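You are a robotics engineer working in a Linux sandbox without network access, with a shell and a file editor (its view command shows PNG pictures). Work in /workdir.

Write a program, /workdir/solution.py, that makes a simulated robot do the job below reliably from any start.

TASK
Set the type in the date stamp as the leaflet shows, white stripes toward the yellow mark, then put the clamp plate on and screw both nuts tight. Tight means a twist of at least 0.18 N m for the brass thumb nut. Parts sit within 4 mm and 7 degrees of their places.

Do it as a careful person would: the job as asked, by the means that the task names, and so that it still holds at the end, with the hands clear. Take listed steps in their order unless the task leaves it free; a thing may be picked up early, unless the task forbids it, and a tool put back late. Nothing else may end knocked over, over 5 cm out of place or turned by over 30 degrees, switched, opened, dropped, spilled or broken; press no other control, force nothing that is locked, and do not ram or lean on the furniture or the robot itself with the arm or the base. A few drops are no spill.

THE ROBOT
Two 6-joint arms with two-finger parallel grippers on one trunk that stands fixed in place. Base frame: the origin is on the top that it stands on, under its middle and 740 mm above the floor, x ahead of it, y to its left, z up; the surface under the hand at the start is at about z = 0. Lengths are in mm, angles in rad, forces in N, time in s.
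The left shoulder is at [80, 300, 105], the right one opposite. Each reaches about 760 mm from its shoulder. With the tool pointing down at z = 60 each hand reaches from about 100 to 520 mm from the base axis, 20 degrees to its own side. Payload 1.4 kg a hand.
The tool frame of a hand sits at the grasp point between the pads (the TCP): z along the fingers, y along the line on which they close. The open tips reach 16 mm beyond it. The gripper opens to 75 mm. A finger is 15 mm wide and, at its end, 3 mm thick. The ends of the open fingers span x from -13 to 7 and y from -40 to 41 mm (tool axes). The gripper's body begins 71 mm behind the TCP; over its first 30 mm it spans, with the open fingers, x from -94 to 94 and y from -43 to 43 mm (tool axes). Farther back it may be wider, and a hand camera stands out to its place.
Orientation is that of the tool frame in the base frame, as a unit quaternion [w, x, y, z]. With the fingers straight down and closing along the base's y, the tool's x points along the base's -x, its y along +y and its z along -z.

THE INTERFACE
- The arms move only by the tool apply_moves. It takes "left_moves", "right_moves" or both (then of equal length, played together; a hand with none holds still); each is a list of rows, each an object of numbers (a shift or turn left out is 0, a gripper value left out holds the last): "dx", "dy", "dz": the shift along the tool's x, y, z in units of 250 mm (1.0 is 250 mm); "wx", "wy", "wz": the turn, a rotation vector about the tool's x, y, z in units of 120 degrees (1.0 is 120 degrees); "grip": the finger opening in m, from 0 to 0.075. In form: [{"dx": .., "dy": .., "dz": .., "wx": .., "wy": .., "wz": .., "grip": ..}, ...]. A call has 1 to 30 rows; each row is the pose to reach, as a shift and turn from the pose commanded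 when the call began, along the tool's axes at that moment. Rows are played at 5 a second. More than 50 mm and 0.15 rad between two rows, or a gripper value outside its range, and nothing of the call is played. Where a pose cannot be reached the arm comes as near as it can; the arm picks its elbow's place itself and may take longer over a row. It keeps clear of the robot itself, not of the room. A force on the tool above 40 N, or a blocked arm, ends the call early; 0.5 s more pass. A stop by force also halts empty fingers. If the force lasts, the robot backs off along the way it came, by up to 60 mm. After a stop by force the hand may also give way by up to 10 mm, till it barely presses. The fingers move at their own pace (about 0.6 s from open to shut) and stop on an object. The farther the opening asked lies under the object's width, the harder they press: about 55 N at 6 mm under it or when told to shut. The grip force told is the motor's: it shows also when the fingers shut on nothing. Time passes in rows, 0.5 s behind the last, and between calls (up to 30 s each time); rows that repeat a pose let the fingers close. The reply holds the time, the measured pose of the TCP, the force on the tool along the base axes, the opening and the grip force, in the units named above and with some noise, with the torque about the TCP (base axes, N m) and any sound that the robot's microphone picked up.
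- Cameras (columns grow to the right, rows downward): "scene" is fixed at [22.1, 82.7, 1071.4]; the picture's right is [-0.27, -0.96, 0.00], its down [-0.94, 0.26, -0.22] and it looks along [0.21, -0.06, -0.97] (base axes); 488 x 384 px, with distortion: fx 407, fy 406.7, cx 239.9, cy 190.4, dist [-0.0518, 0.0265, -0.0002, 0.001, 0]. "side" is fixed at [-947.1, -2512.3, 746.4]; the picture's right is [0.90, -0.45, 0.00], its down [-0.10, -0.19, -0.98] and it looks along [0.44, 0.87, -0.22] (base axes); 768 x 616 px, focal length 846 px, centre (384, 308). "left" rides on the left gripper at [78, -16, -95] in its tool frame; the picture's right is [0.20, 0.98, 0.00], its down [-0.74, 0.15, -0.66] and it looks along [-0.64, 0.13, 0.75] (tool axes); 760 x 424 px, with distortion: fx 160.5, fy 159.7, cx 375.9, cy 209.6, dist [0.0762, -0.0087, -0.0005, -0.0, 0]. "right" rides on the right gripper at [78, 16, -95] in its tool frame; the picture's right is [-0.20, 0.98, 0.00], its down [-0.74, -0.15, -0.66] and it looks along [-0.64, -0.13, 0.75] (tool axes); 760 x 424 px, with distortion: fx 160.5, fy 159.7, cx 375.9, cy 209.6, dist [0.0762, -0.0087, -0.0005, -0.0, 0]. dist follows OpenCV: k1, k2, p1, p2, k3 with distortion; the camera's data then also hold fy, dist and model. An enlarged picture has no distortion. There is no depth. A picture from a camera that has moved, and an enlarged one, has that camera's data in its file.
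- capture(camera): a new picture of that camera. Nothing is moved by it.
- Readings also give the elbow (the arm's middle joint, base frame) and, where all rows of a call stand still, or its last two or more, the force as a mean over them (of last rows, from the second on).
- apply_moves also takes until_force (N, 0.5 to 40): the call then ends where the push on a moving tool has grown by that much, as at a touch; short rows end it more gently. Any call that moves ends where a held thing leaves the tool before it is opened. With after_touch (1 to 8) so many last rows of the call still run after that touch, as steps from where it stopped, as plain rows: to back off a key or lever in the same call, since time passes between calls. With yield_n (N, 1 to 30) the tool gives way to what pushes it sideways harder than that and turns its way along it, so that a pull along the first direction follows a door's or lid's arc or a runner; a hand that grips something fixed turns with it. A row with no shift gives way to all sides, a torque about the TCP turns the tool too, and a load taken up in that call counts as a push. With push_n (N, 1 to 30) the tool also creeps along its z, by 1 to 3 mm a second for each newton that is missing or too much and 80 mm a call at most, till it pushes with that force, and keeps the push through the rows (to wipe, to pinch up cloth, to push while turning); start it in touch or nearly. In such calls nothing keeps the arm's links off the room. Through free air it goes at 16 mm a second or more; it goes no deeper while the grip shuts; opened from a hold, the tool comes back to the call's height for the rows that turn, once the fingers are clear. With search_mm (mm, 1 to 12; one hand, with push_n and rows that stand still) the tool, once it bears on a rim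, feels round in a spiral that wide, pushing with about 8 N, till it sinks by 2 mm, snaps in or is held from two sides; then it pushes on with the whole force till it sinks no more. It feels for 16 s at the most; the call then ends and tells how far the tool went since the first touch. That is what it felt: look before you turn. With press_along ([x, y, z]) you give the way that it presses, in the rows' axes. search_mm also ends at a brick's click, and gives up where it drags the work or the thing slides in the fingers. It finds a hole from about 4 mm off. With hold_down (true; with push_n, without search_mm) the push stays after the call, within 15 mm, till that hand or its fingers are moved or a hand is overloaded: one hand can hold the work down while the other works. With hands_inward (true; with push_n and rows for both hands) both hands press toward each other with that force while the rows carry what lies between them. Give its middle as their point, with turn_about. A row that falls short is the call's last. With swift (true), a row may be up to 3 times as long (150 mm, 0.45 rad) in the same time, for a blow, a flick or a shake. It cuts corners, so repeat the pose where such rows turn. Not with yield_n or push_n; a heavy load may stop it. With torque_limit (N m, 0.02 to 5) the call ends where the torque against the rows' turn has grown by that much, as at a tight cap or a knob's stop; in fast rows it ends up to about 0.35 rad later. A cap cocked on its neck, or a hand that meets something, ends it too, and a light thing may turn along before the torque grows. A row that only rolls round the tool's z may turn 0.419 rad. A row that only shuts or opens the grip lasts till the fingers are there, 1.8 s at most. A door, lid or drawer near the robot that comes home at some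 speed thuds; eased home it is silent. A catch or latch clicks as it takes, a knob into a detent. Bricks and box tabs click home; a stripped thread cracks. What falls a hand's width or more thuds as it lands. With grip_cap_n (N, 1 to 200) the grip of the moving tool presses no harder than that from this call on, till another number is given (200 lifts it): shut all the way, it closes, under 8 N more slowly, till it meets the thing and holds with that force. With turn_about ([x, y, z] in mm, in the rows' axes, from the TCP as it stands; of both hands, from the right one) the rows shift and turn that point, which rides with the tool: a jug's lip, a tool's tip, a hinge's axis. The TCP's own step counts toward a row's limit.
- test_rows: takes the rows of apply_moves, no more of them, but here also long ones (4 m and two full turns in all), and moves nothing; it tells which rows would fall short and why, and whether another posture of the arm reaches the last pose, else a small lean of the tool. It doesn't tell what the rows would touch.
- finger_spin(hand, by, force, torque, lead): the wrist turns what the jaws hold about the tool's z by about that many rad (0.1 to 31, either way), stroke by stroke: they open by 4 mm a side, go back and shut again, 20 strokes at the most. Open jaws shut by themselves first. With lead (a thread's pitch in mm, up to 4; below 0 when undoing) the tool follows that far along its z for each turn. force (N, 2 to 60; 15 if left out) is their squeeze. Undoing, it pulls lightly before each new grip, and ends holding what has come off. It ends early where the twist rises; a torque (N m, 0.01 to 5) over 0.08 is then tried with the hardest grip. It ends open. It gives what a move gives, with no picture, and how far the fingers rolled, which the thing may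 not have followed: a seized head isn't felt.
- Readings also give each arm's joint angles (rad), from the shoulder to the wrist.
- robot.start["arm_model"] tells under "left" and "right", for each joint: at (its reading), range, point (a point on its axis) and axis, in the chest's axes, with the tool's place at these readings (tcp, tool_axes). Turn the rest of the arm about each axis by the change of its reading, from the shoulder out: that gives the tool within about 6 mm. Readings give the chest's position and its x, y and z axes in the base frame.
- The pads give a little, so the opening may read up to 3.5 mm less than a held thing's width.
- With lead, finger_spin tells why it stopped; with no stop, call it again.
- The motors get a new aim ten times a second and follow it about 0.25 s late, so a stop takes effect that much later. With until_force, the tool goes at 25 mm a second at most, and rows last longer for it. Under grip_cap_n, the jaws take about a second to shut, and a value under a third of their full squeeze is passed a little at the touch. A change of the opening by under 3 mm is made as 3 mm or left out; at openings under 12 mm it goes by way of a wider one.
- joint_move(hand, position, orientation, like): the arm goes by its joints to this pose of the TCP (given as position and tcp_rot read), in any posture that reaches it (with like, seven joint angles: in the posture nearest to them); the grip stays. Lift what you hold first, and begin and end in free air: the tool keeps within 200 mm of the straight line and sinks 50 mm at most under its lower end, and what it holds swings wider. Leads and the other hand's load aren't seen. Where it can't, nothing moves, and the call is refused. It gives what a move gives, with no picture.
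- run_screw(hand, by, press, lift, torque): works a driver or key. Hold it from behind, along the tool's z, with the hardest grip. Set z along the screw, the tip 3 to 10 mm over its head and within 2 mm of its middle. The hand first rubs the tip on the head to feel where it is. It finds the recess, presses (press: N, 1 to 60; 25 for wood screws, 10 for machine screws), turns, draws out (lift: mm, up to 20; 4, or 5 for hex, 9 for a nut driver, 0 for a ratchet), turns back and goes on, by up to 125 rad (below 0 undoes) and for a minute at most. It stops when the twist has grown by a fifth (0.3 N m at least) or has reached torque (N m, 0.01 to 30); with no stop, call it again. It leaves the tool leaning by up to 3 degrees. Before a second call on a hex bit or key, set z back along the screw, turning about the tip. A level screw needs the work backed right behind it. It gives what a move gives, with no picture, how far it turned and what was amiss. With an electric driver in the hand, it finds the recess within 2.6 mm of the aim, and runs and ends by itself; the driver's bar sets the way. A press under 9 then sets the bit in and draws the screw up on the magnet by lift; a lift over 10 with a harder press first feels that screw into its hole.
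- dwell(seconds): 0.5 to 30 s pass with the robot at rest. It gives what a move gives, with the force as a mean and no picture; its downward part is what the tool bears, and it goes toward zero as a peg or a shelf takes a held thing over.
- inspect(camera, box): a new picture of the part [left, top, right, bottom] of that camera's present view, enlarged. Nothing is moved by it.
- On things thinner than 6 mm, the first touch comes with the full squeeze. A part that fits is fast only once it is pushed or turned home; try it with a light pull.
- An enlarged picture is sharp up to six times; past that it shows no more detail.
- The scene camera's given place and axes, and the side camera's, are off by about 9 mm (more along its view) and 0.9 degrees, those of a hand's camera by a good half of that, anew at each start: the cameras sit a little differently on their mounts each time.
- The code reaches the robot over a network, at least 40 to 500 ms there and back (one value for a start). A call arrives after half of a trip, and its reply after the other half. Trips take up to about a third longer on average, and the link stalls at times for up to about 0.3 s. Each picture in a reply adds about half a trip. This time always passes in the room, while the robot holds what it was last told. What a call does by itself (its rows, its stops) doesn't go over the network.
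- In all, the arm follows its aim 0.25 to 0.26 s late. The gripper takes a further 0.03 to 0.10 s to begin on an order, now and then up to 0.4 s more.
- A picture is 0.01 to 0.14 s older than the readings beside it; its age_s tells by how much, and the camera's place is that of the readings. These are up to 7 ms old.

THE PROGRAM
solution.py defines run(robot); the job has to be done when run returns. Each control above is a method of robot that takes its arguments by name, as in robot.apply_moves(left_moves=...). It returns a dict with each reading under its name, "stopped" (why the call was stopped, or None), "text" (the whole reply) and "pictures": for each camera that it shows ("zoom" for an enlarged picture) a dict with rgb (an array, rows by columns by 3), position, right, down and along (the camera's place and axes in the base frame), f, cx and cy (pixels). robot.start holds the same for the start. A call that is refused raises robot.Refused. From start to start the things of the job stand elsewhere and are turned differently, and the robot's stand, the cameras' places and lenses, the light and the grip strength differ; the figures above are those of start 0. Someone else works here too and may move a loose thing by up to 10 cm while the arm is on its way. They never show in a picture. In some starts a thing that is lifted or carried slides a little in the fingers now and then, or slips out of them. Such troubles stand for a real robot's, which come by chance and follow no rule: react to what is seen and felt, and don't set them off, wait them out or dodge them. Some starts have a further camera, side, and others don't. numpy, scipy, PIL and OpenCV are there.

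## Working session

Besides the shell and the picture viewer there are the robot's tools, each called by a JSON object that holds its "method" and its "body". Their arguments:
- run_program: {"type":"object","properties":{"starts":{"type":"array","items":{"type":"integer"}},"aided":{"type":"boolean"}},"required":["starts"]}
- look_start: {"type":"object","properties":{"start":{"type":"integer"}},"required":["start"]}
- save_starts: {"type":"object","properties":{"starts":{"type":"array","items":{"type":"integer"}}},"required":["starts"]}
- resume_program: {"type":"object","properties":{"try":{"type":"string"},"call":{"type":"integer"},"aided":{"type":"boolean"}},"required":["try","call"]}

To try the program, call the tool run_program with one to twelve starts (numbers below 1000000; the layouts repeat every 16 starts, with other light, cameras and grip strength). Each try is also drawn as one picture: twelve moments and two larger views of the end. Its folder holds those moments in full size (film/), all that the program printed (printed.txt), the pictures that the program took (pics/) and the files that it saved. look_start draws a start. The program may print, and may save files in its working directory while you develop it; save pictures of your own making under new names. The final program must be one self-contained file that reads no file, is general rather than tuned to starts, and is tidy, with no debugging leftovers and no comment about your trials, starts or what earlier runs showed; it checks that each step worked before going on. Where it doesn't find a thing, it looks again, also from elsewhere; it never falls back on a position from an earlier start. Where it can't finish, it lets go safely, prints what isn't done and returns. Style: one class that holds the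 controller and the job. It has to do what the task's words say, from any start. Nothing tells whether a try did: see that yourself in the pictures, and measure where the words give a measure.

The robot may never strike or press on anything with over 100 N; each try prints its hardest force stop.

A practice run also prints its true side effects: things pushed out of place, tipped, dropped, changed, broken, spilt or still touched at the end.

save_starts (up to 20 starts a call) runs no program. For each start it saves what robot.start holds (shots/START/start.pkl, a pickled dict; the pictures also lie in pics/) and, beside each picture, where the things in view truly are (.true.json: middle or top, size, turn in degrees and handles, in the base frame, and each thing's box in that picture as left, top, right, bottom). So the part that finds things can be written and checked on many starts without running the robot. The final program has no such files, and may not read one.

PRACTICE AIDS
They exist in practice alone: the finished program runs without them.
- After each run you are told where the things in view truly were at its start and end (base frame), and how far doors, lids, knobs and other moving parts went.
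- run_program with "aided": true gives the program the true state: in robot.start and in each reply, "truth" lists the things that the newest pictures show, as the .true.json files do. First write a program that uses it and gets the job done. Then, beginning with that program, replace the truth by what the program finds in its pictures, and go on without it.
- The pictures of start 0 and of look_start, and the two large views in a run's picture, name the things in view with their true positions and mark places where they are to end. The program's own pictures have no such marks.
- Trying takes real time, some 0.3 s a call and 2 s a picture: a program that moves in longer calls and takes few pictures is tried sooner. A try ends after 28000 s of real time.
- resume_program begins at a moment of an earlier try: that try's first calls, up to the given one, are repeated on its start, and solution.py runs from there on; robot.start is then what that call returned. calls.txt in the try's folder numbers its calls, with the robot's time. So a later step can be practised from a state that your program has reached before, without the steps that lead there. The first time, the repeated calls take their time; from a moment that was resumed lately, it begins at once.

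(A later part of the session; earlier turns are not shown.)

```bash
cd /workdir; python3 -c "
import numpy, scipy, cv2, PIL; print(numpy.__version__, scipy.__version__, cv2.__version__, PIL.__version__)"; python3 -m pip list 2>/dev/null; which gcc g++ cc; python3 - <<'E'
import pickle, numpy as np, cv2, json
ims=[]
for s in range(16):
    d=pickle.load(open(f'shots/{s}/start.pkl','rb'))
    ims.append(d['pictures']['scene']['rgb'])
    print(s, {k:v['rgb'].shape for k,v in d['pictures'].items()}, d['pictures']['scene']['position'], d['pictures']['scene']['f'], d['pictures']['left']['f'], d['chest position'], d['left_position'], d['right_position'])
H=max(i.shape[0] for i in ims); W=max(i.shape[1] for i in ims)
import os; os.makedirs('v',exist_ok=True)
for k in range(4):
    M=np.zeros((2*H,2*W,3),np.uint8)
    for j in range(4):
        i=ims[4*k+j]; M[(j//2)*H:(j//2)*H+i.shape[0],(j%2)*W:(j%2)*W+i.shape[1]]=i
    cv2.imwrite(f'v/m{k}.png',cv2.resize(M[...,::-1],None,fx=1.6,fy=1.6,interpolation=cv2.INTER_CUBIC))
for s in range(16):
    t=json.load(open(f'shots/{s}/pics/000_scene.true.json'))['things']
    print(s)
    for x in t: print('   ',x['name'],x['centre'],x['size'],x['yaw'], 'box' in x)
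E
```

```text
2.3.5 1.16.1 4.12.0 12.3.0
0 {'scene': (384, 488, 3), 'right': (424, 760, 3), 'left': (424, 760, 3), 'side': (616, 768, 3)} [  22.1   82.7 1071.4] 407.0 160.5 [-0.0, -0.4, 105.1] [397.9, 295.6, 106.4] [395.7, -295.2, 120.1]
1 {'scene': (384, 488, 3), 'right': (424, 760, 3), 'left': (424, 760, 3), 'side': (616, 768, 3)} [ 73.4 138.2 980.1] 333.3 160.5 [0.0, 0.0, 105.1] [391.9, 295.9, 113.8] [397.0, -295.5, 119.5]
2 {'scene': (384, 488, 3), 'right': (424, 760, 3), 'left': (424, 760, 3), 'side': (616, 768, 3)} [ 625.3  174.9 1027.8] 401.4 160.5 [0.1, -0.0, 105.1] [398.6, 295.0, 118.1] [308.9, -296.1, 179.5]
3 {'scene': (384, 488, 3), 'right': (424, 760, 3), 'left': (424, 760, 3), 'side': (616, 768, 3)} [ 306.8  271.  1041.1] 392.8 160.5 [-0.0, -0.1, 105.0] [398.6, 294.3, 114.4] [386.2, -221.2, 119.8]
4 {'scene': (384, 488, 3), 'right': (424, 760, 3), 'left': (424, 760, 3), 'side': (616, 768, 3)} [ 627.5  426.7 1365.7] 492.5 160.5 [-0.1, -0.2, 104.9] [396.8, 295.4, 125.9] [297.4, -243.6, 126.3]
5 {'scene': (384, 488, 3), 'right': (424, 760, 3), 'left': (424, 760, 3), 'side': (616, 768, 3)} [  72.3  108.7 1062.1] 338.2 160.5 [-0.2, -0.1, 105.0] [397.5, 295.4, 113.0] [397.8, -296.0, 119.4]
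6 {'scene': (384, 488, 3), 'right': (424, 760, 3), 'left': (424, 760, 3), 'side': (616, 768, 3)} [ 601.6   89.4 1000.2] 466.4 160.5 [-0.0, -0.2, 105.0] [396.9, 294.9, 131.7] [308.4, -295.4, 180.0]
7 {'scene': (384, 488, 3), 'right': (424, 760, 3), 'left': (424, 760, 3), 'side': (616, 768, 3)} [ 445.4  273.9 1034.4] 369.5 160.5 [0.3, -0.0, 104.8] [396.9, 295.6, 112.3] [386.9, -220.5, 119.6]
8 {'scene': (384, 488, 3), 'right': (424, 760, 3), 'left': (424, 760, 3), 'side': (616, 768, 3)} [ 234.4  730.9 1365.1] 492.5 160.5 [0.0, -0.1, 104.9] [396.5, 295.1, 117.9] [296.0, -243.8, 125.5]
9 {'scene': (384, 488, 3), 'right': (424, 760, 3), 'left': (424, 760, 3), 'side': (616, 768, 3)} [ 55.6 -43.6 995.7] 375.2 160.5 [0.0, 0.0, 105.0] [397.8, 295.5, 109.4] [295.1, -244.3, 126.6]
10 {'scene': (384, 488, 3), 'right': (424, 760, 3), 'left': (424, 760, 3), 'side': (616, 768, 3)} [ 388.1  -12.4 1032.2] 449.4 160.5 [-0.1, 0.2, 105.1] [397.0, 295.7, 128.9] [300.6, -242.9, 179.6]
11 {'scene': (384, 488, 3), 'right': (424, 760, 3), 'left': (424, 760, 3), 'side': (616, 768, 3)} [  84.3  -49.8 1395.8] 492.5 160.5 [0.2, -0.0, 104.9] [393.7, 295.9, 115.8] [398.1, -295.6, 119.3]
12 {'scene': (384, 488, 3), 'right': (424, 760, 3), 'left': (424, 760, 3), 'side': (616, 768, 3)} [ -33.8   50.2 1050.5] 428.2 160.5 [0.0, 0.0, 105.2] [394.3, 295.1, 116.9] [398.0, -295.1, 119.5]
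13 {'scene': (384, 488, 3), 'right': (424, 760, 3), 'left': (424, 760, 3), 'side': (616, 768, 3)} [ 238.6  406.2 1439.5] 492.5 160.5 [-0.1, 0.0, 105.1] [396.5, 295.6, 136.6] [301.1, -242.2, 180.5]
14 {'scene': (384, 488, 3), 'right': (424, 760, 3), 'left': (424, 760, 3), 'side': (616, 768, 3)} [  -2.3  398.4 1382.1] 492.5 160.5 [0.0, 0.1, 105.0] [397.3, 295.0, 109.6] [308.2, -295.5, 180.6]
15 {'scene': (384, 488, 3), 'right': (424, 760, 3), 'left': (424, 760, 3), 'side': (616, 768, 3)} [ 194.4   72.6 1086.9] 406.4 160.5 [-0.1, -0.0, 105.1] [396.8, 295.4, 133.6] [309.2, -294.6, 182.4]
0
    type holder [228.0, -118.0, 24.0] [244.0, 62.0, 47.0] 6.0 True
    red word block [346.0, 195.0, 17.0] [46.0, 18.0, 34.0] -168.0 True
    red day block [154.0, -296.0, 17.0] [19.0, 18.0, 34.0] -116.0 True
    red month block [467.0, 222.0, 17.0] [28.0, 18.0, 34.0] -11.0 True
    red year block [442.0, -394.0, 17.0] [36.0, 18.0, 34.0] 132.0 False
    blue word block [388.0, -358.0, 17.0] [46.0, 18.0, 34.0] 81.0 True
    blue day block [137.0, -32.0, 17.0] [19.0, 18.0, 34.0] 34.0 True
    blue month block [208.0, -363.0, 17.0] [28.0, 18.0, 34.0] -119.0 True
    blue year block [339.0, 28.0, 17.0] [36.0, 18.0, 34.0] -135.0 True
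    clamp plate [427.0, -133.0, 4.0] [244.0, 58.0, 8.0] -85.0 True
    brass thumb nut [239.0, -22.0, 7.0] [26.0, 26.0, 14.0] 37.0 True
    brass thumb nut [299.0, -377.0, 7.0] [26.0, 26.0, 14.0] 62.0 True
    date stamp leaflet [603.0, -245.0, 133.0] [420.0, 193.0, 265.0] -89.0 True
1
    type holder [214.0, -59.0, 24.0] [244.0, 62.0, 47.0] -4.0 True
    red word block [299.0, -159.0, 17.0] [46.0, 18.0, 34.0] -122.0 True
    red day block [301.0, -211.0, 17.0] [19.0, 18.0, 34.0] -173.0 True
    red month block [359.0, 27.0, 17.0] [28.0, 18.0, 34.0] -131.0 True
    red year block [393.0, -255.0, 17.0] [36.0, 18.0, 34.0] -23.0 True
    blue word block [424.0, -343.0, 17.0] [46.0, 18.0, 34.0] -167.0 True
    blue day block [206.0, 204.0, 17.0] [19.0, 18.0, 34.0] -26.0 True
    blue month block [306.0, -273.0, 17.0] [28.0, 18.0, 34.0] -3.0 True
    blue year block [152.0, 58.0, 17.0] [36.0, 18.0, 34.0] -90.0 True
    clamp plate [452.0, 30.0, 4.0] [244.0, 58.0, 8.0] -103.0 True
    brass thumb nut [351.0, 209.0, 7.0] [26.0, 26.0, 14.0] 105.0 True
    brass thumb nut [352.0, -181.0, 7.0] [26.0, 26.0, 14.0] -179.0 True
    date stamp leaflet [629.0, -50.0, 133.0] [420.0, 193.0, 265.0] -90.0 True
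2
    type holder [317.0, 164.0, 24.0] [244.0, 62.0, 47.0] -137.0 True
    red word block [428.0, 401.0, 17.0] [46.0, 18.0, 34.0] -67.0 True
    red day block [276.0, -31.0, 17.0] [19.0, 18.0, 34.0] 98.0 True
    red month block [245.0, 226.0, 17.0] [28.0, 18.0, 34.0] 117.0 True
    red year block [78.0, -110.0, 17.0] [36.0, 18.0, 34.0] 161.0 True
    blue word block [157.0, 34.0, 17.0] [46.0, 18.0, 34.0] -109.0 True
    blue day block [675.0, 311.0, 17.0] [19.0, 18.0, 34.0] -40.0 True
    blue month block [242.0, -106.0, 17.0] [28.0, 18.0, 34.0] -16.0 True
    blue year block [549.0, 342.0, 17.0] [36.0, 18.0, 34.0] -140.0 True
    clamp plate [405.0, 80.0, 4.0] [244.0, 58.0, 8.0] 65.0 True
    brass thumb nut [482.0, 258.0, 7.0] [26.0, 26.0, 14.0] 69.0 True
    brass thumb nut [86.0, -37.0, 7.0] [26.0, 26.0, 14.0] 28.0 True
    date stamp leaflet [528.0, -63.0, 133.0] [420.0, 193.0, 265.0] -133.0 True
3
    type holder [297.0, 127.0, 24.0] [244.0, 62.0, 47.0] 99.0 True
    red word block [583.0, -64.0, 17.0] [46.0, 18.0, 34.0] -137.0 True
    red day block [127.0, 75.0, 17.0] [19.0, 18.0, 34.0] -154.0 True
    red month block [505.0, -55.0, 17.0] [28.0, 18.0, 34.0] -148.0 True
    red year block [486.0, -5.0, 17.0] [36.0, 18.0, 34.0] 143.0 True
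    blue word block [468.0, 103.0, 17.0] [46.0, 18.0, 34.0] 99.0 True
    blue day block [331.0, -36.0, 17.0] [19.0, 18.0, 34.0] 157.0 True
    blue month block [33.0, 81.0, 17.0] [28.0, 18.0, 34.0] 108.0 True
    blue year block [676.0, 32.0, 17.0] [36.0, 18.0, 34.0] 144.0 True
    clamp plate [345.0, -118.0, 4.0] [244.0, 58.0, 8.0] 175.0 True
    brass thumb nut [524.0, -174.0, 7.0] [26.0, 26.0, 14.0] -98.0 True
    brass thumb nut [-7.0, -152.0, 7.0] [26.0, 26.0, 14.0] -97.0 True
    date stamp leaflet [374.0, -349.0, 133.0] [420.0, 193.0, 265.0] -179.0 True
4
    type holder [300.0, 200.0, 24.0] [244.0, 62.0, 47.0] -141.0 True
    red word block [495.0, 552.0, 17.0] [46.0, 18.0, 34.0] 70.0 True
    red day block [80.0, 54.0, 17.0] [19.0, 18.0, 34.0] -46.0 True
    red month block [543.0, 298.0, 17.0] [28.0, 18.0, 34.0] -178.0 True
    red year block [213.0, -67.0, 17.0] [36.0, 18.0, 34.0] 87.0 True
    blue word block [263.0, -110.0, 17.0] [46.0, 18.0, 34.0] 85.0 True
    blue day block [484.0, 333.0, 17.0] [19.0, 18.0, 34.0] -57.0 True
    blue month block [69.0, -141.0, 17.0] [28.0, 18.0, 34.0] 86.0 True
    blue year block [474.0, 488.0, 17.0] [36.0, 18.0, 34.0] 127.0 True
    clamp plate [412.0, 177.0, 4.0] [244.0, 58.0, 8.0] -139.0 True
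    brass thumb nut [420.0, 434.0, 7.0] [26.0, 26.0, 14.0] 153.0 True
    brass thumb nut [239.0, 300.0, 7.0] [26.0, 26.0, 14.0] 22.0 True
    date stamp leaflet [546.0, 69.0, 133.0] [420.0, 193.0, 265.0] -134.0 True
5
    type holder [145.0, 49.0, 24.0] [244.0, 62.0, 47.0] 69.0 True
    red word block [302.0, 163.0, 17.0] [46.0, 18.0, 34.0] -30.0 True
    red day block [393.0, -324.0, 17.0] [19.0, 18.0, 34.0] 100.0 True
    red month block [425.0, 335.0, 17.0] [28.0, 18.0, 34.0] 104.0 True
    red year block [491.0, -83.0, 17.0] [36.0, 18.0, 34.0] -75.0 True
    blue word block [486.0, -335.0, 17.0] [46.0, 18.0, 34.0] 98.0 True
    blue day block [542.0, 203.0, 17.0] [19.0, 18.0, 34.0] -84.0 True
    blue month block [226.0, -338.0, 17.0] [28.0, 18.0, 34.0] 18.0 True
    blue year block [467.0, 41.0, 17.0] [36.0, 18.0, 34.0] -121.0 True
    clamp plate [387.0, -96.0, 4.0] [244.0, 58.0, 8.0] -84.0 True
    brass thumb nut [259.0, -53.0, 7.0] [26.0, 26.0, 14.0] 19.0 True
    brass thumb nut [148.0, -290.0, 7.0] [26.0, 26.0, 14.0] -140.0 True
    date stamp leaflet [629.0, -50.0, 133.0] [420.0, 193.0, 265.0] -90.0 True
6
    type holder [248.0, 78.0, 24.0] [244.0, 62.0, 47.0] -135.0 True
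    red word block [310.0, 304.0, 17.0] [46.0, 18.0, 34.0] 148.0 True
    red day block [123.0, -77.0, 17.0] [19.0, 18.0, 34.0] -58.0 True
    red month block [505.0, 307.0, 17.0] [28.0, 18.0, 34.0] -94.0 True
    red year block [279.0, -194.0, 17.0] [36.0, 18.0, 34.0] -2.0 True
    blue word block [128.0, 206.0, 17.0] [46.0, 18.0, 34.0] 62.0 True
    blue day block [217.0, 162.0, 17.0] [19.0, 18.0, 34.0] -175.0 True
    blue month block [294.0, -53.0, 17.0] [28.0, 18.0, 34.0] 17.0 True
    blue year block [533.0, 264.0, 17.0] [36.0, 18.0, 34.0] -99.0 True
    clamp plate [390.0, 77.0, 4.0] [244.0, 58.0, 8.0] -146.0 True
    brass thumb nut [424.0, 445.0, 7.0] [26.0, 26.0, 14.0] 110.0 True
    brass thumb nut [101.0, -114.0, 7.0] [26.0, 26.0, 14.0] 137.0 True
    date stamp leaflet [499.0, -59.0, 133.0] [420.0, 193.0, 265.0] -135.0 True
7
    type holder [383.0, -32.0, 24.0] [244.0, 62.0, 47.0] -178.0 True
    red word block [651.0, -168.0, 17.0] [46.0, 18.0, 34.0] 151.0 True
    red day block [194.0, -153.0, 17.0] [19.0, 18.0, 34.0] -83.0 True
    red month block [497.0, 130.0, 17.0] [28.0, 18.0, 34.0] 163.0 True
    red year block [91.0, 24.0, 17.0] [36.0, 18.0, 34.0] 91.0 True
    blue word block [304.0, -192.0, 17.0] [46.0, 18.0, 34.0] -168.0 True
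    blue day block [317.0, 137.0, 17.0] [19.0, 18.0, 34.0] 40.0 True
    blue month block [-11.0, -107.0, 17.0] [28.0, 18.0, 34.0] -124.0 True
    blue year block [634.0, 89.0, 17.0] [36.0, 18.0, 34.0] -45.0 True
    clamp plate [414.0, -128.0, 4.0] [244.0, 58.0, 8.0] -179.0 True
    brass thumb nut [722.0, -10.0, 7.0] [26.0, 26.0, 14.0] -40.0 True
    brass thumb nut [206.0, -30.0, 7.0] [26.0, 26.0, 14.0] 167.0 True
    date stamp leaflet [382.0, -342.0, 133.0] [420.0, 193.0, 265.0] -177.0 True
8
    type holder [252.0, 220.0, 24.0] [244.0, 62.0, 47.0] -178.0 True
    red word block [345.0, 345.0, 17.0] [46.0, 18.0, 34.0] -37.0 True
    red day block [269.0, -150.0, 17.0] [19.0, 18.0, 34.0] -23.0 True
    red month block [339.0, 415.0, 17.0] [28.0, 18.0, 34.0] 143.0 True
    red year block [413.0, 317.0, 17.0] [36.0, 18.0, 34.0] -19.0 True
    blue word block [145.0, 26.0, 17.0] [46.0, 18.0, 34.0] -90.0 True
    blue day block [536.0, 379.0, 17.0] [19.0, 18.0, 34.0] -167.0 True
    blue month block [194.0, -31.0, 17.0] [28.0, 18.0, 34.0] 152.0 True
    blue year block [588.0, 426.0, 17.0] [36.0, 18.0, 34.0] -28.0 True
    clamp plate [441.0, 57.0, 4.0] [244.0, 58.0, 8.0] 46.0 True
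    brass thumb nut [527.0, 290.0, 7.0] [26.0, 26.0, 14.0] -5.0 True
    brass thumb nut [293.0, 16.0, 7.0] [26.0, 26.0, 14.0] -46.0 True
    date stamp leaflet [551.0, -56.0, 133.0] [420.0, 193.0, 265.0] -135.0 True
9
    type holder [239.0, 195.0, 24.0] [244.0, 62.0, 47.0] 171.0 True
    red word block [407.0, 290.0, 17.0] [46.0, 18.0, 34.0] 118.0 True
    red day block [516.0, 106.0, 17.0] [19.0, 18.0, 34.0] -95.0 True
    red month block [579.0, 315.0, 17.0] [28.0, 18.0, 34.0] 27.0 True
    red year block [307.0, -41.0, 17.0] [36.0, 18.0, 34.0] -63.0 True
    blue word block [145.0, -122.0, 17.0] [46.0, 18.0, 34.0] -23.0 True
    blue day block [445.0, 327.0, 17.0] [19.0, 18.0, 34.0] 71.0 True
    blue month block [272.0, -83.0, 17.0] [28.0, 18.0, 34.0] 94.0 True
    blue year block [660.0, 355.0, 17.0] [36.0, 18.0, 34.0] -71.0 True
    clamp plate [412.0, 111.0, 4.0] [244.0, 58.0, 8.0] -127.0 True
    brass thumb nut [522.0, 226.0, 7.0] [26.0, 26.0, 14.0] 13.0 True
    brass thumb nut [152.0, 52.0, 7.0] [26.0, 26.0, 14.0] 21.0 True
    date stamp leaflet [551.0, -56.0, 133.0] [420.0, 193.0, 265.0] -135.0 True
10
    type holder [264.0, 221.0, 24.0] [244.0, 62.0, 47.0] 50.0 True
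    red word block [554.0, 233.0, 17.0] [46.0, 18.0, 34.0] 2.0 True
    red day block [304.0, 111.0, 17.0] [19.0, 18.0, 34.0] 35.0 True
    red month block [421.0, 265.0, 17.0] [28.0, 18.0, 34.0] -147.0 True
    red year block [382.0, 333.0, 17.0] [36.0, 18.0, 34.0] 17.0 True
    blue word block [214.0, 25.0, 17.0] [46.0, 18.0, 34.0] 72.0 True
    blue day block [605.0, 275.0, 17.0] [19.0, 18.0, 34.0] 11.0 True
    blue month block [162.0, 68.0, 17.0] [28.0, 18.0, 34.0] -74.0 True
    blue year block [478.0, 456.0, 17.0] [36.0, 18.0, 34.0] 49.0 False
    clamp plate [433.0, 122.0, 4.0] [244.0, 58.0, 8.0] 41.0 True
    brass thumb nut [444.0, 372.0, 7.0] [26.0, 26.0, 14.0] -178.0 False
    brass thumb nut [172.0, -30.0, 7.0] [26.0, 26.0, 14.0] 164.0 True
    date stamp leaflet [506.0, -30.0, 133.0] [420.0, 193.0, 265.0] -135.0 True
11
    type holder [319.0, 165.0, 24.0] [244.0, 62.0, 47.0] -91.0 True
    red word block [299.0, 436.0, 17.0] [46.0, 18.0, 34.0] -69.0 False
    red day block [564.0, -104.0, 17.0] [19.0, 18.0, 34.0] 165.0 True
    red month block [350.0, 510.0, 17.0] [28.0, 18.0, 34.0] 149.0 True
    red year block [486.0, -47.0, 17.0] [36.0, 18.0, 34.0] -132.0 True
    blue word block [207.0, -209.0, 17.0] [46.0, 18.0, 34.0] -113.0 True
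    blue day block [414.0, 340.0, 17.0] [19.0, 18.0, 34.0] 74.0 True
    blue month block [407.0, 8.0, 17.0] [28.0, 18.0, 34.0] -143.0 True
    blue year block [183.0, 207.0, 17.0] [36.0, 18.0, 34.0] -14.0 True
    clamp plate [417.0, 180.0, 4.0] [244.0, 58.0, 8.0] 83.0 True
    brass thumb nut [230.0, 123.0, 7.0] [26.0, 26.0, 14.0] 42.0 True
    brass thumb nut [493.0, 212.0, 7.0] [26.0, 26.0, 14.0] 117.0 True
    date stamp leaflet [629.0, 150.0, 133.0] [420.0, 193.0, 265.0] -90.0 True
12
    type holder [116.0, -144.0, 24.0] [244.0, 62.0, 47.0] 172.0 True
    red word block [150.0, -6.0, 17.0] [46.0, 18.0, 34.0] 123.0 True
    red day block [168.0, -221.0, 17.0] [19.0, 18.0, 34.0] 119.0 True
    red month block [135.0, 120.0, 17.0] [28.0, 18.0, 34.0] 163.0 True
    red year block [235.0, -321.0, 17.0] [36.0, 18.0, 34.0] -62.0 True
    blue word block [345.0, -209.0, 17.0] [46.0, 18.0, 34.0] -148.0 True
    blue day block [316.0, 261.0, 17.0] [19.0, 18.0, 34.0] -150.0 True
    blue month block [203.0, 108.0, 17.0] [28.0, 18.0, 34.0] 71.0 True
    blue year block [228.0, 457.0, 17.0] [36.0, 18.0, 34.0] -54.0 True
    clamp plate [281.0, 87.0, 4.0] [244.0, 58.0, 8.0] 82.0 True
    brass thumb nut [390.0, 326.0, 7.0] [26.0, 26.0, 14.0] -111.0 True
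    brass thumb nut [284.0, -128.0, 7.0] [26.0, 26.0, 14.0] 15.0 True
    date stamp leaflet [529.0, 50.0, 133.0] [420.0, 193.0, 265.0] -90.0 True
13
    type holder [258.0, 166.0, 24.0] [244.0, 62.0, 47.0] -135.0 True
    red word block [451.0, 472.0, 17.0] [46.0, 18.0, 34.0] -43.0 True
    red day block [448.0, 143.0, 17.0] [19.0, 18.0, 34.0] 43.0 True
    red month block [198.0, 364.0, 17.0] [28.0, 18.0, 34.0] -168.0 True
    red year block [141.0, 59.0, 17.0] [36.0, 18.0, 34.0] 164.0 True
    blue word block [162.0, -107.0, 17.0] [46.0, 18.0, 34.0] 89.0 True
    blue day block [348.0, 366.0, 17.0] [19.0, 18.0, 34.0] 101.0 True
    blue month block [287.0, -17.0, 17.0] [28.0, 18.0, 34.0] -113.0 True
    blue year block [392.0, 292.0, 17.0] [36.0, 18.0, 34.0] 133.0 True
    clamp plate [301.0, 94.0, 4.0] [244.0, 58.0, 8.0] -133.0 True
    brass thumb nut [430.0, 196.0, 7.0] [26.0, 26.0, 14.0] -24.0 True
    brass thumb nut [36.0, 88.0, 7.0] [26.0, 26.0, 14.0] 59.0 True
    date stamp leaflet [480.0, -56.0, 133.0] [420.0, 193.0, 265.0] -135.0 True
14
    type holder [329.0, 166.0, 24.0] [244.0, 62.0, 47.0] -135.0 True
    red word block [474.0, 499.0, 17.0] [46.0, 18.0, 34.0] -97.0 True
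    red day block [169.0, 245.0, 17.0] [19.0, 18.0, 34.0] -35.0 True
    red month block [438.0, 341.0, 17.0] [28.0, 18.0, 34.0] -10.0 True
    red year block [115.0, 121.0, 17.0] [36.0, 18.0, 34.0] 54.0 True
    blue word block [239.0, -74.0, 17.0] [46.0, 18.0, 34.0] -125.0 True
    blue day block [655.0, 198.0, 17.0] [19.0, 18.0, 34.0] 113.0 True
    blue month block [264.0, -224.0, 17.0] [28.0, 18.0, 34.0] -110.0 True
    blue year block [270.0, 394.0, 17.0] [36.0, 18.0, 34.0] -39.0 True
    clamp plate [372.0, 88.0, 4.0] [244.0, 58.0, 8.0] -137.0 True
    brass thumb nut [604.0, 442.0, 7.0] [26.0, 26.0, 14.0] -95.0 True
    brass thumb nut [313.0, 274.0, 7.0] [26.0, 26.0, 14.0] 135.0 False
    date stamp leaflet [486.0, -55.0, 133.0] [420.0, 193.0, 265.0] -127.0 True
15
    type holder [294.0, 296.0, 24.0] [244.0, 62.0, 47.0] -65.0 True
    red word block [483.0, 168.0, 17.0] [46.0, 18.0, 34.0] 37.0 True
    red day block [111.0, -100.0, 17.0] [19.0, 18.0, 34.0] -27.0 True
    red month block [414.0, 351.0, 17.0] [28.0, 18.0, 34.0] 51.0 True
    red year block [89.0, 140.0, 17.0] [36.0, 18.0, 34.0] 142.0 True
    blue word block [268.0, 83.0, 17.0] [46.0, 18.0, 34.0] 135.0 True
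    blue day block [460.0, 314.0, 17.0] [19.0, 18.0, 34.0] -85.0 False
    blue month block [217.0, 222.0, 17.0] [28.0, 18.0, 34.0] 76.0 True
    blue year block [676.0, 283.0, 17.0] [36.0, 18.0, 34.0] 94.0 True
    clamp plate [329.0, 24.0, 4.0] [244.0, 58.0, 8.0] -127.0 True
    brass thumb nut [508.0, 235.0, 7.0] [26.0, 26.0, 14.0] -58.0 True
    brass thumb nut [201.0, 55.0, 7.0] [26.0, 26.0, 14.0] -67.0 True
    date stamp leaflet [480.0, -57.0, 133.0] [420.0, 193.0, 265.0] -136.0 Truewhich: no gcc in (/usr/local/sbin:/usr/local/bin:/usr/sbin:/usr/bin:/sbin:/bin)
which: no g++ in (/usr/local/sbin:/usr/local/bin:/usr/sbin:/usr/bin:/sbin:/bin)
which: no cc in (/usr/local/sbin:/usr/local/bin:/usr/sbin:/usr/bin:/sbin:/bin)
```

View /workdir/v/m0.png

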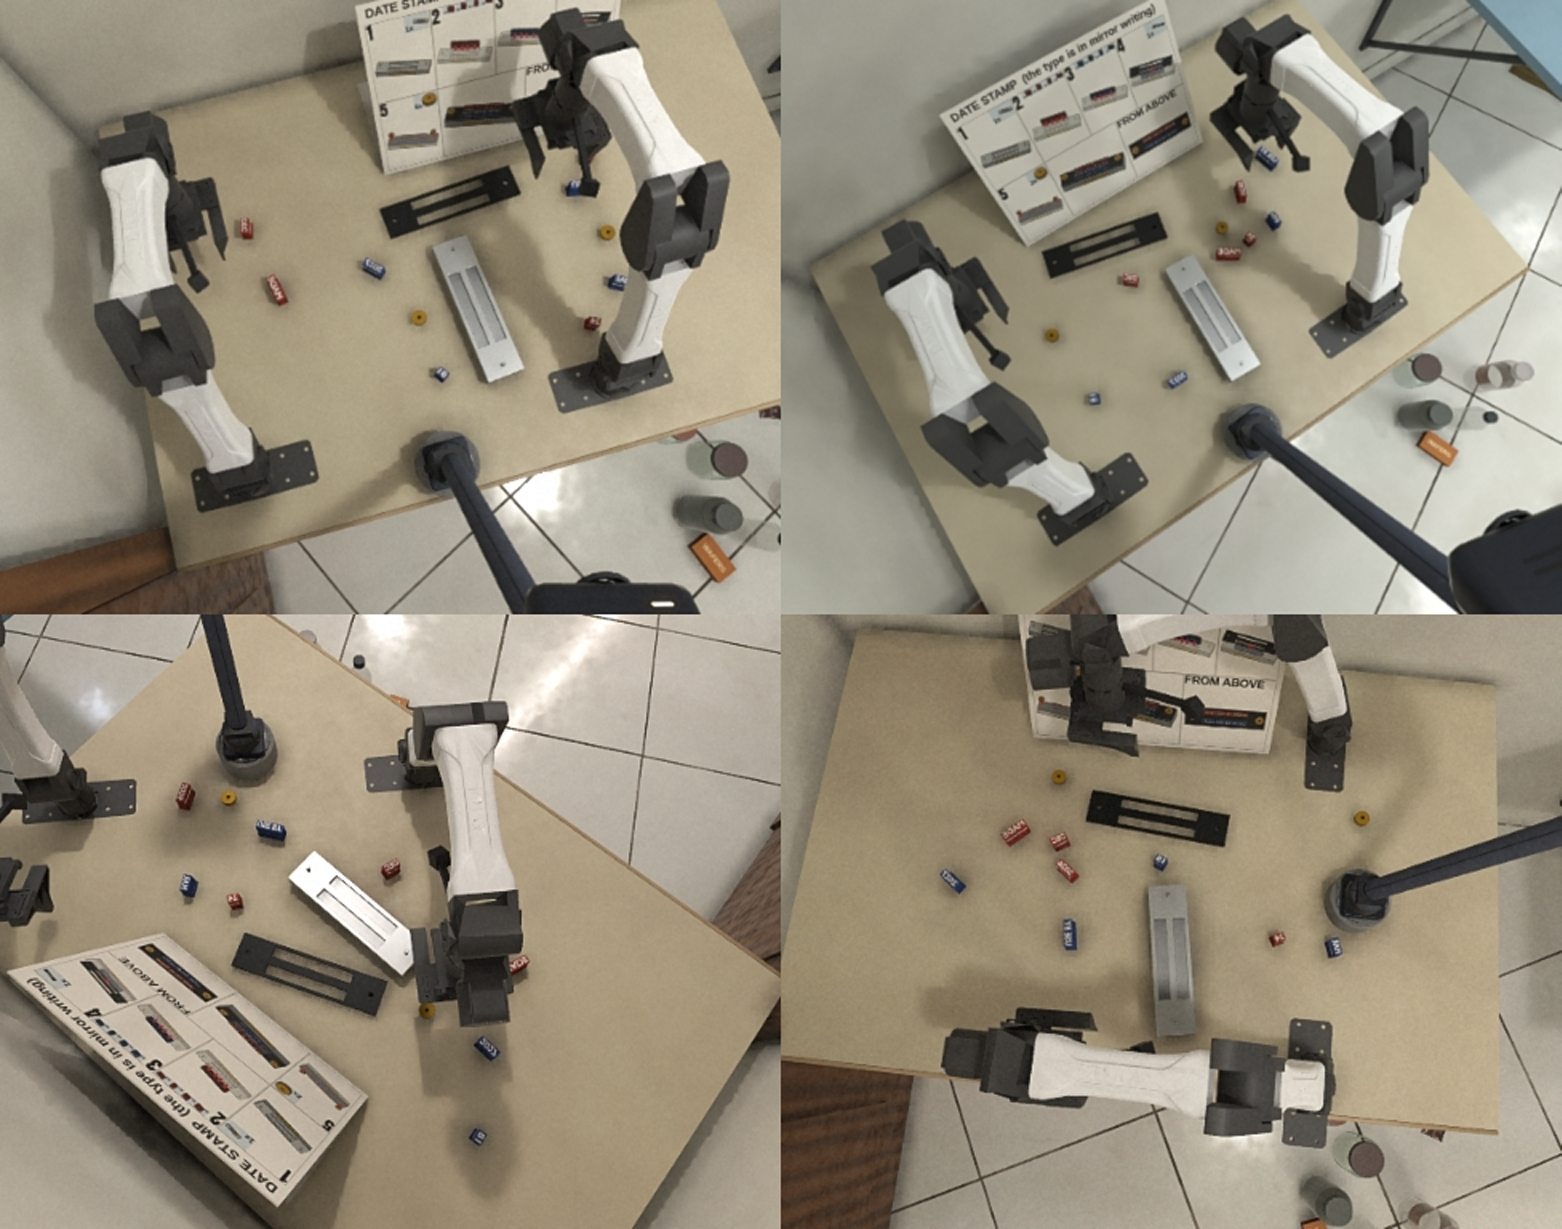

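View /workdir/v/m1.png

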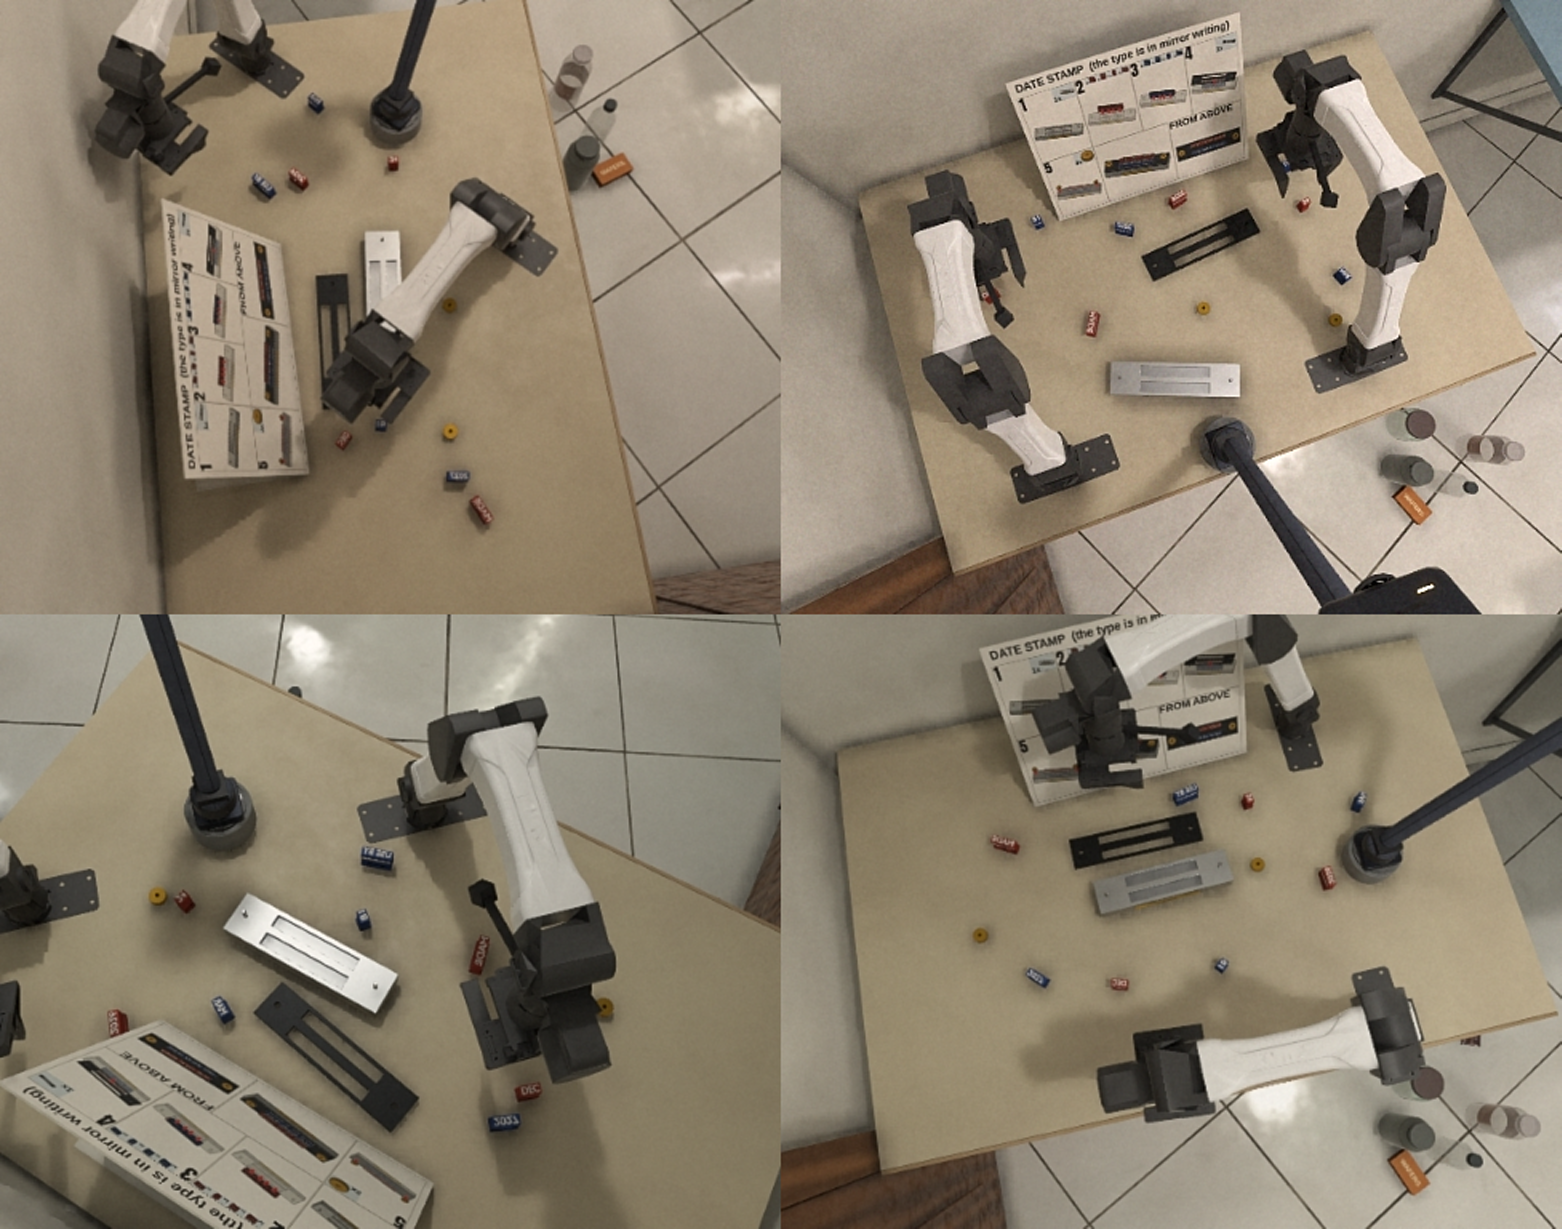

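View /workdir/v/m2.png

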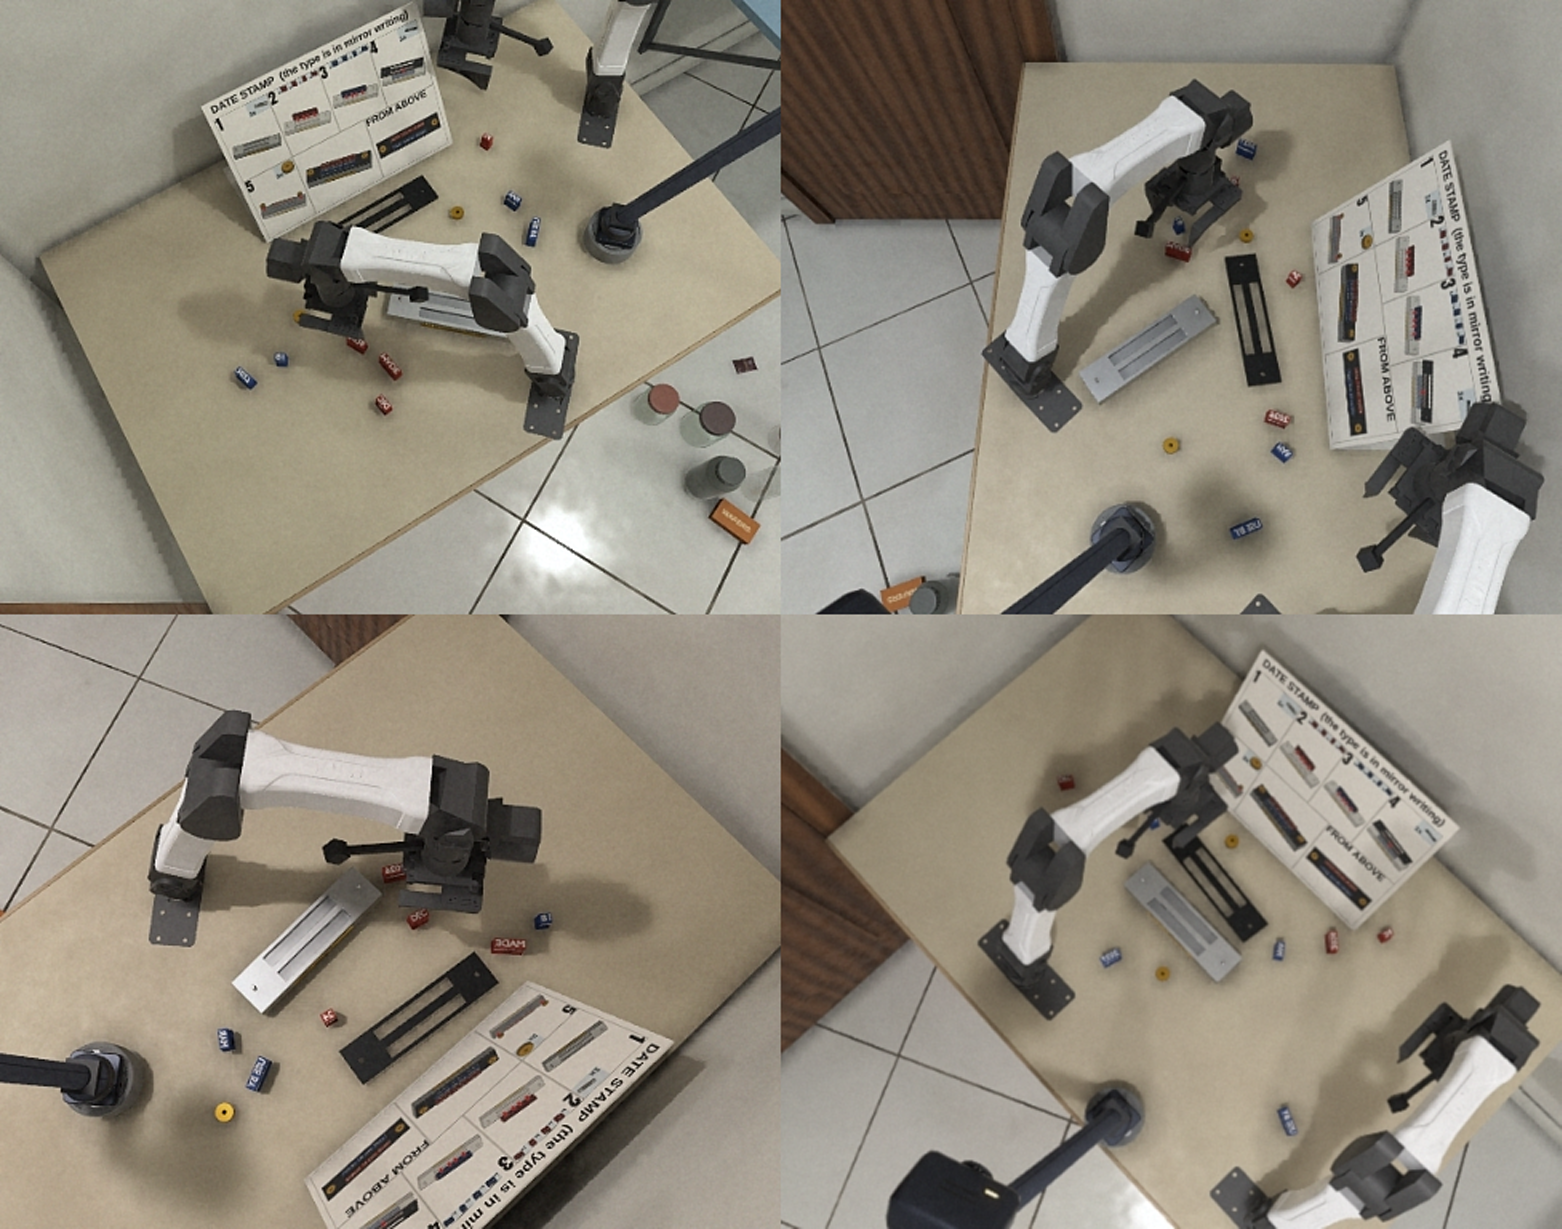

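View /workdir/v/m3.png

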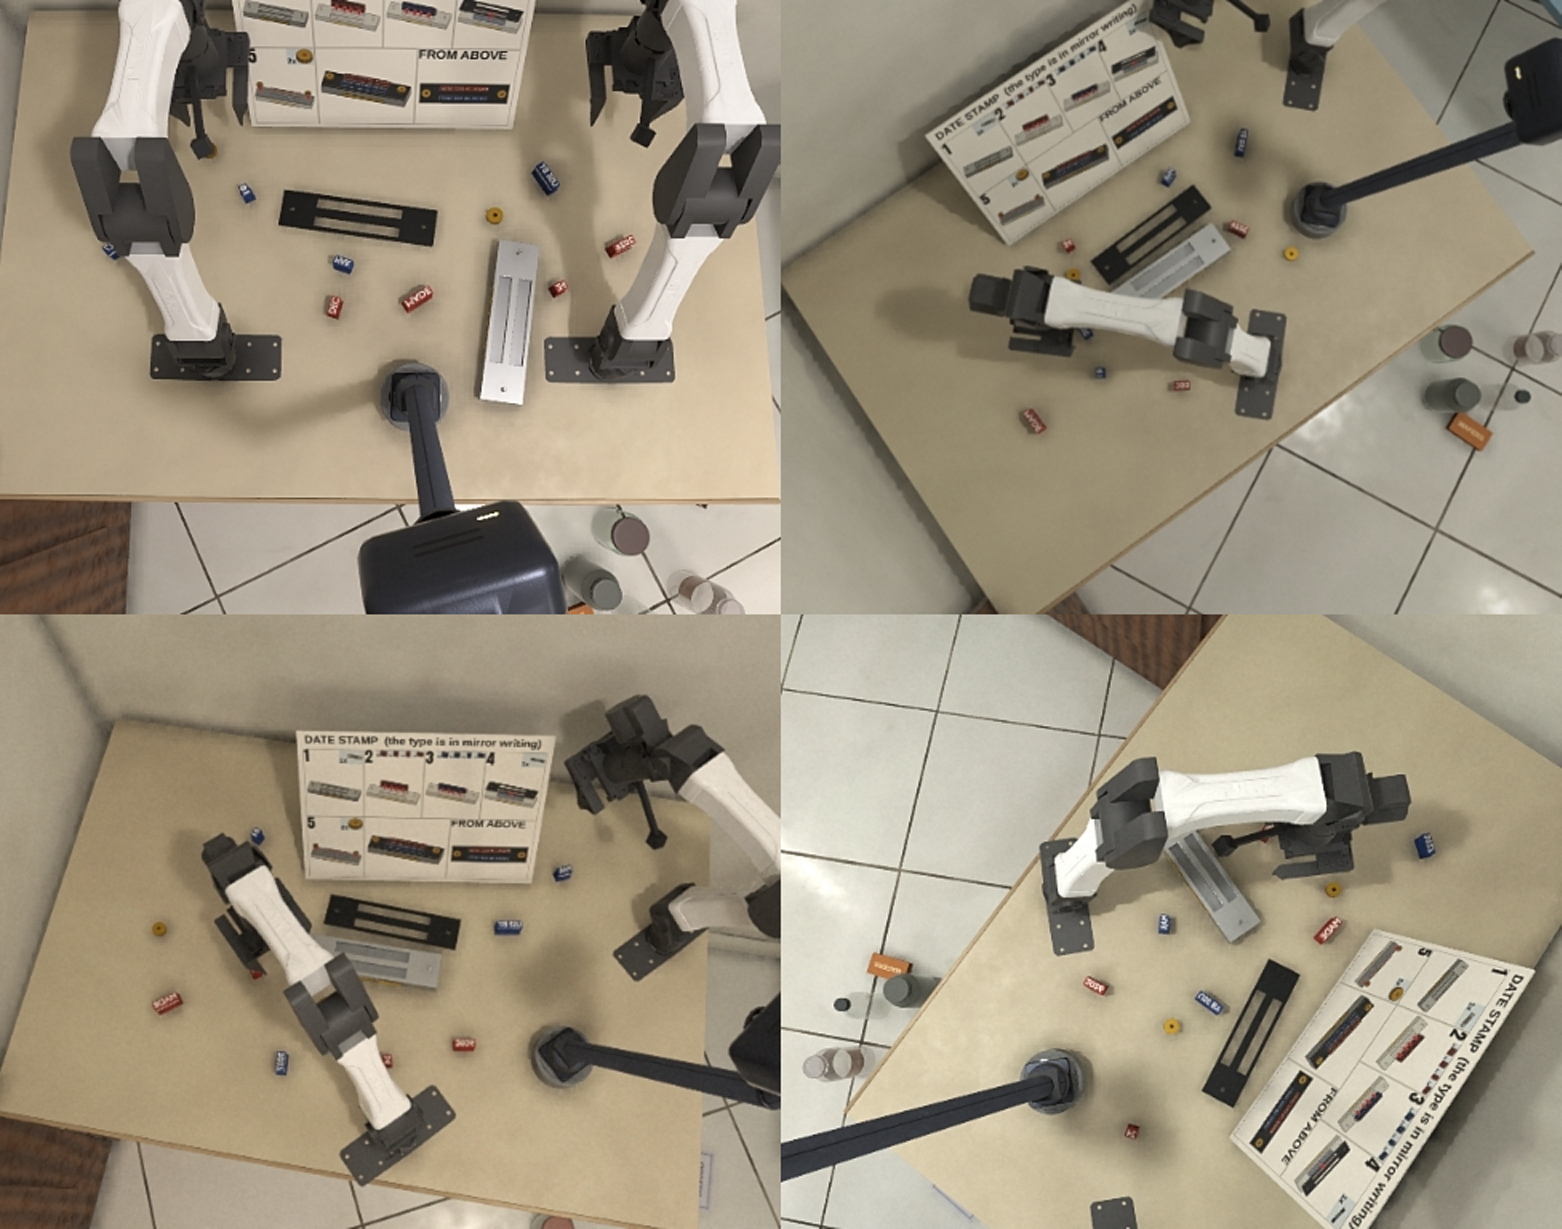

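```bash
cd /workdir; cat > solution.py <<'E'
import numpy as np, cv2, json
def run(robot):
    print([m for m in dir(robot) if not m.startswith('__')])
    print(json.dumps(robot.start.get('truth'))[:3000])
    t=json.load(open('/workdir/shots/1/pics/000_scene.true.json'))['things'] if False else None
    for box in ([95,0,275,155],[105,50,185,120],[130,30,210,100],[170,20,250,90],[190,10,270,80],[160,85,240,135],[190,55,270,110],[235,155,310,240],[160,125,250,180],[265,110,325,170]):
        r=robot.inspect(camera='scene',box=box)
        z=r['pictures']['zoom']
        print(box,{k:(v.shape if k=='rgb' else v) for k,v in z.items()})
    print(r['text'])
E
```

```text
(no output)
```

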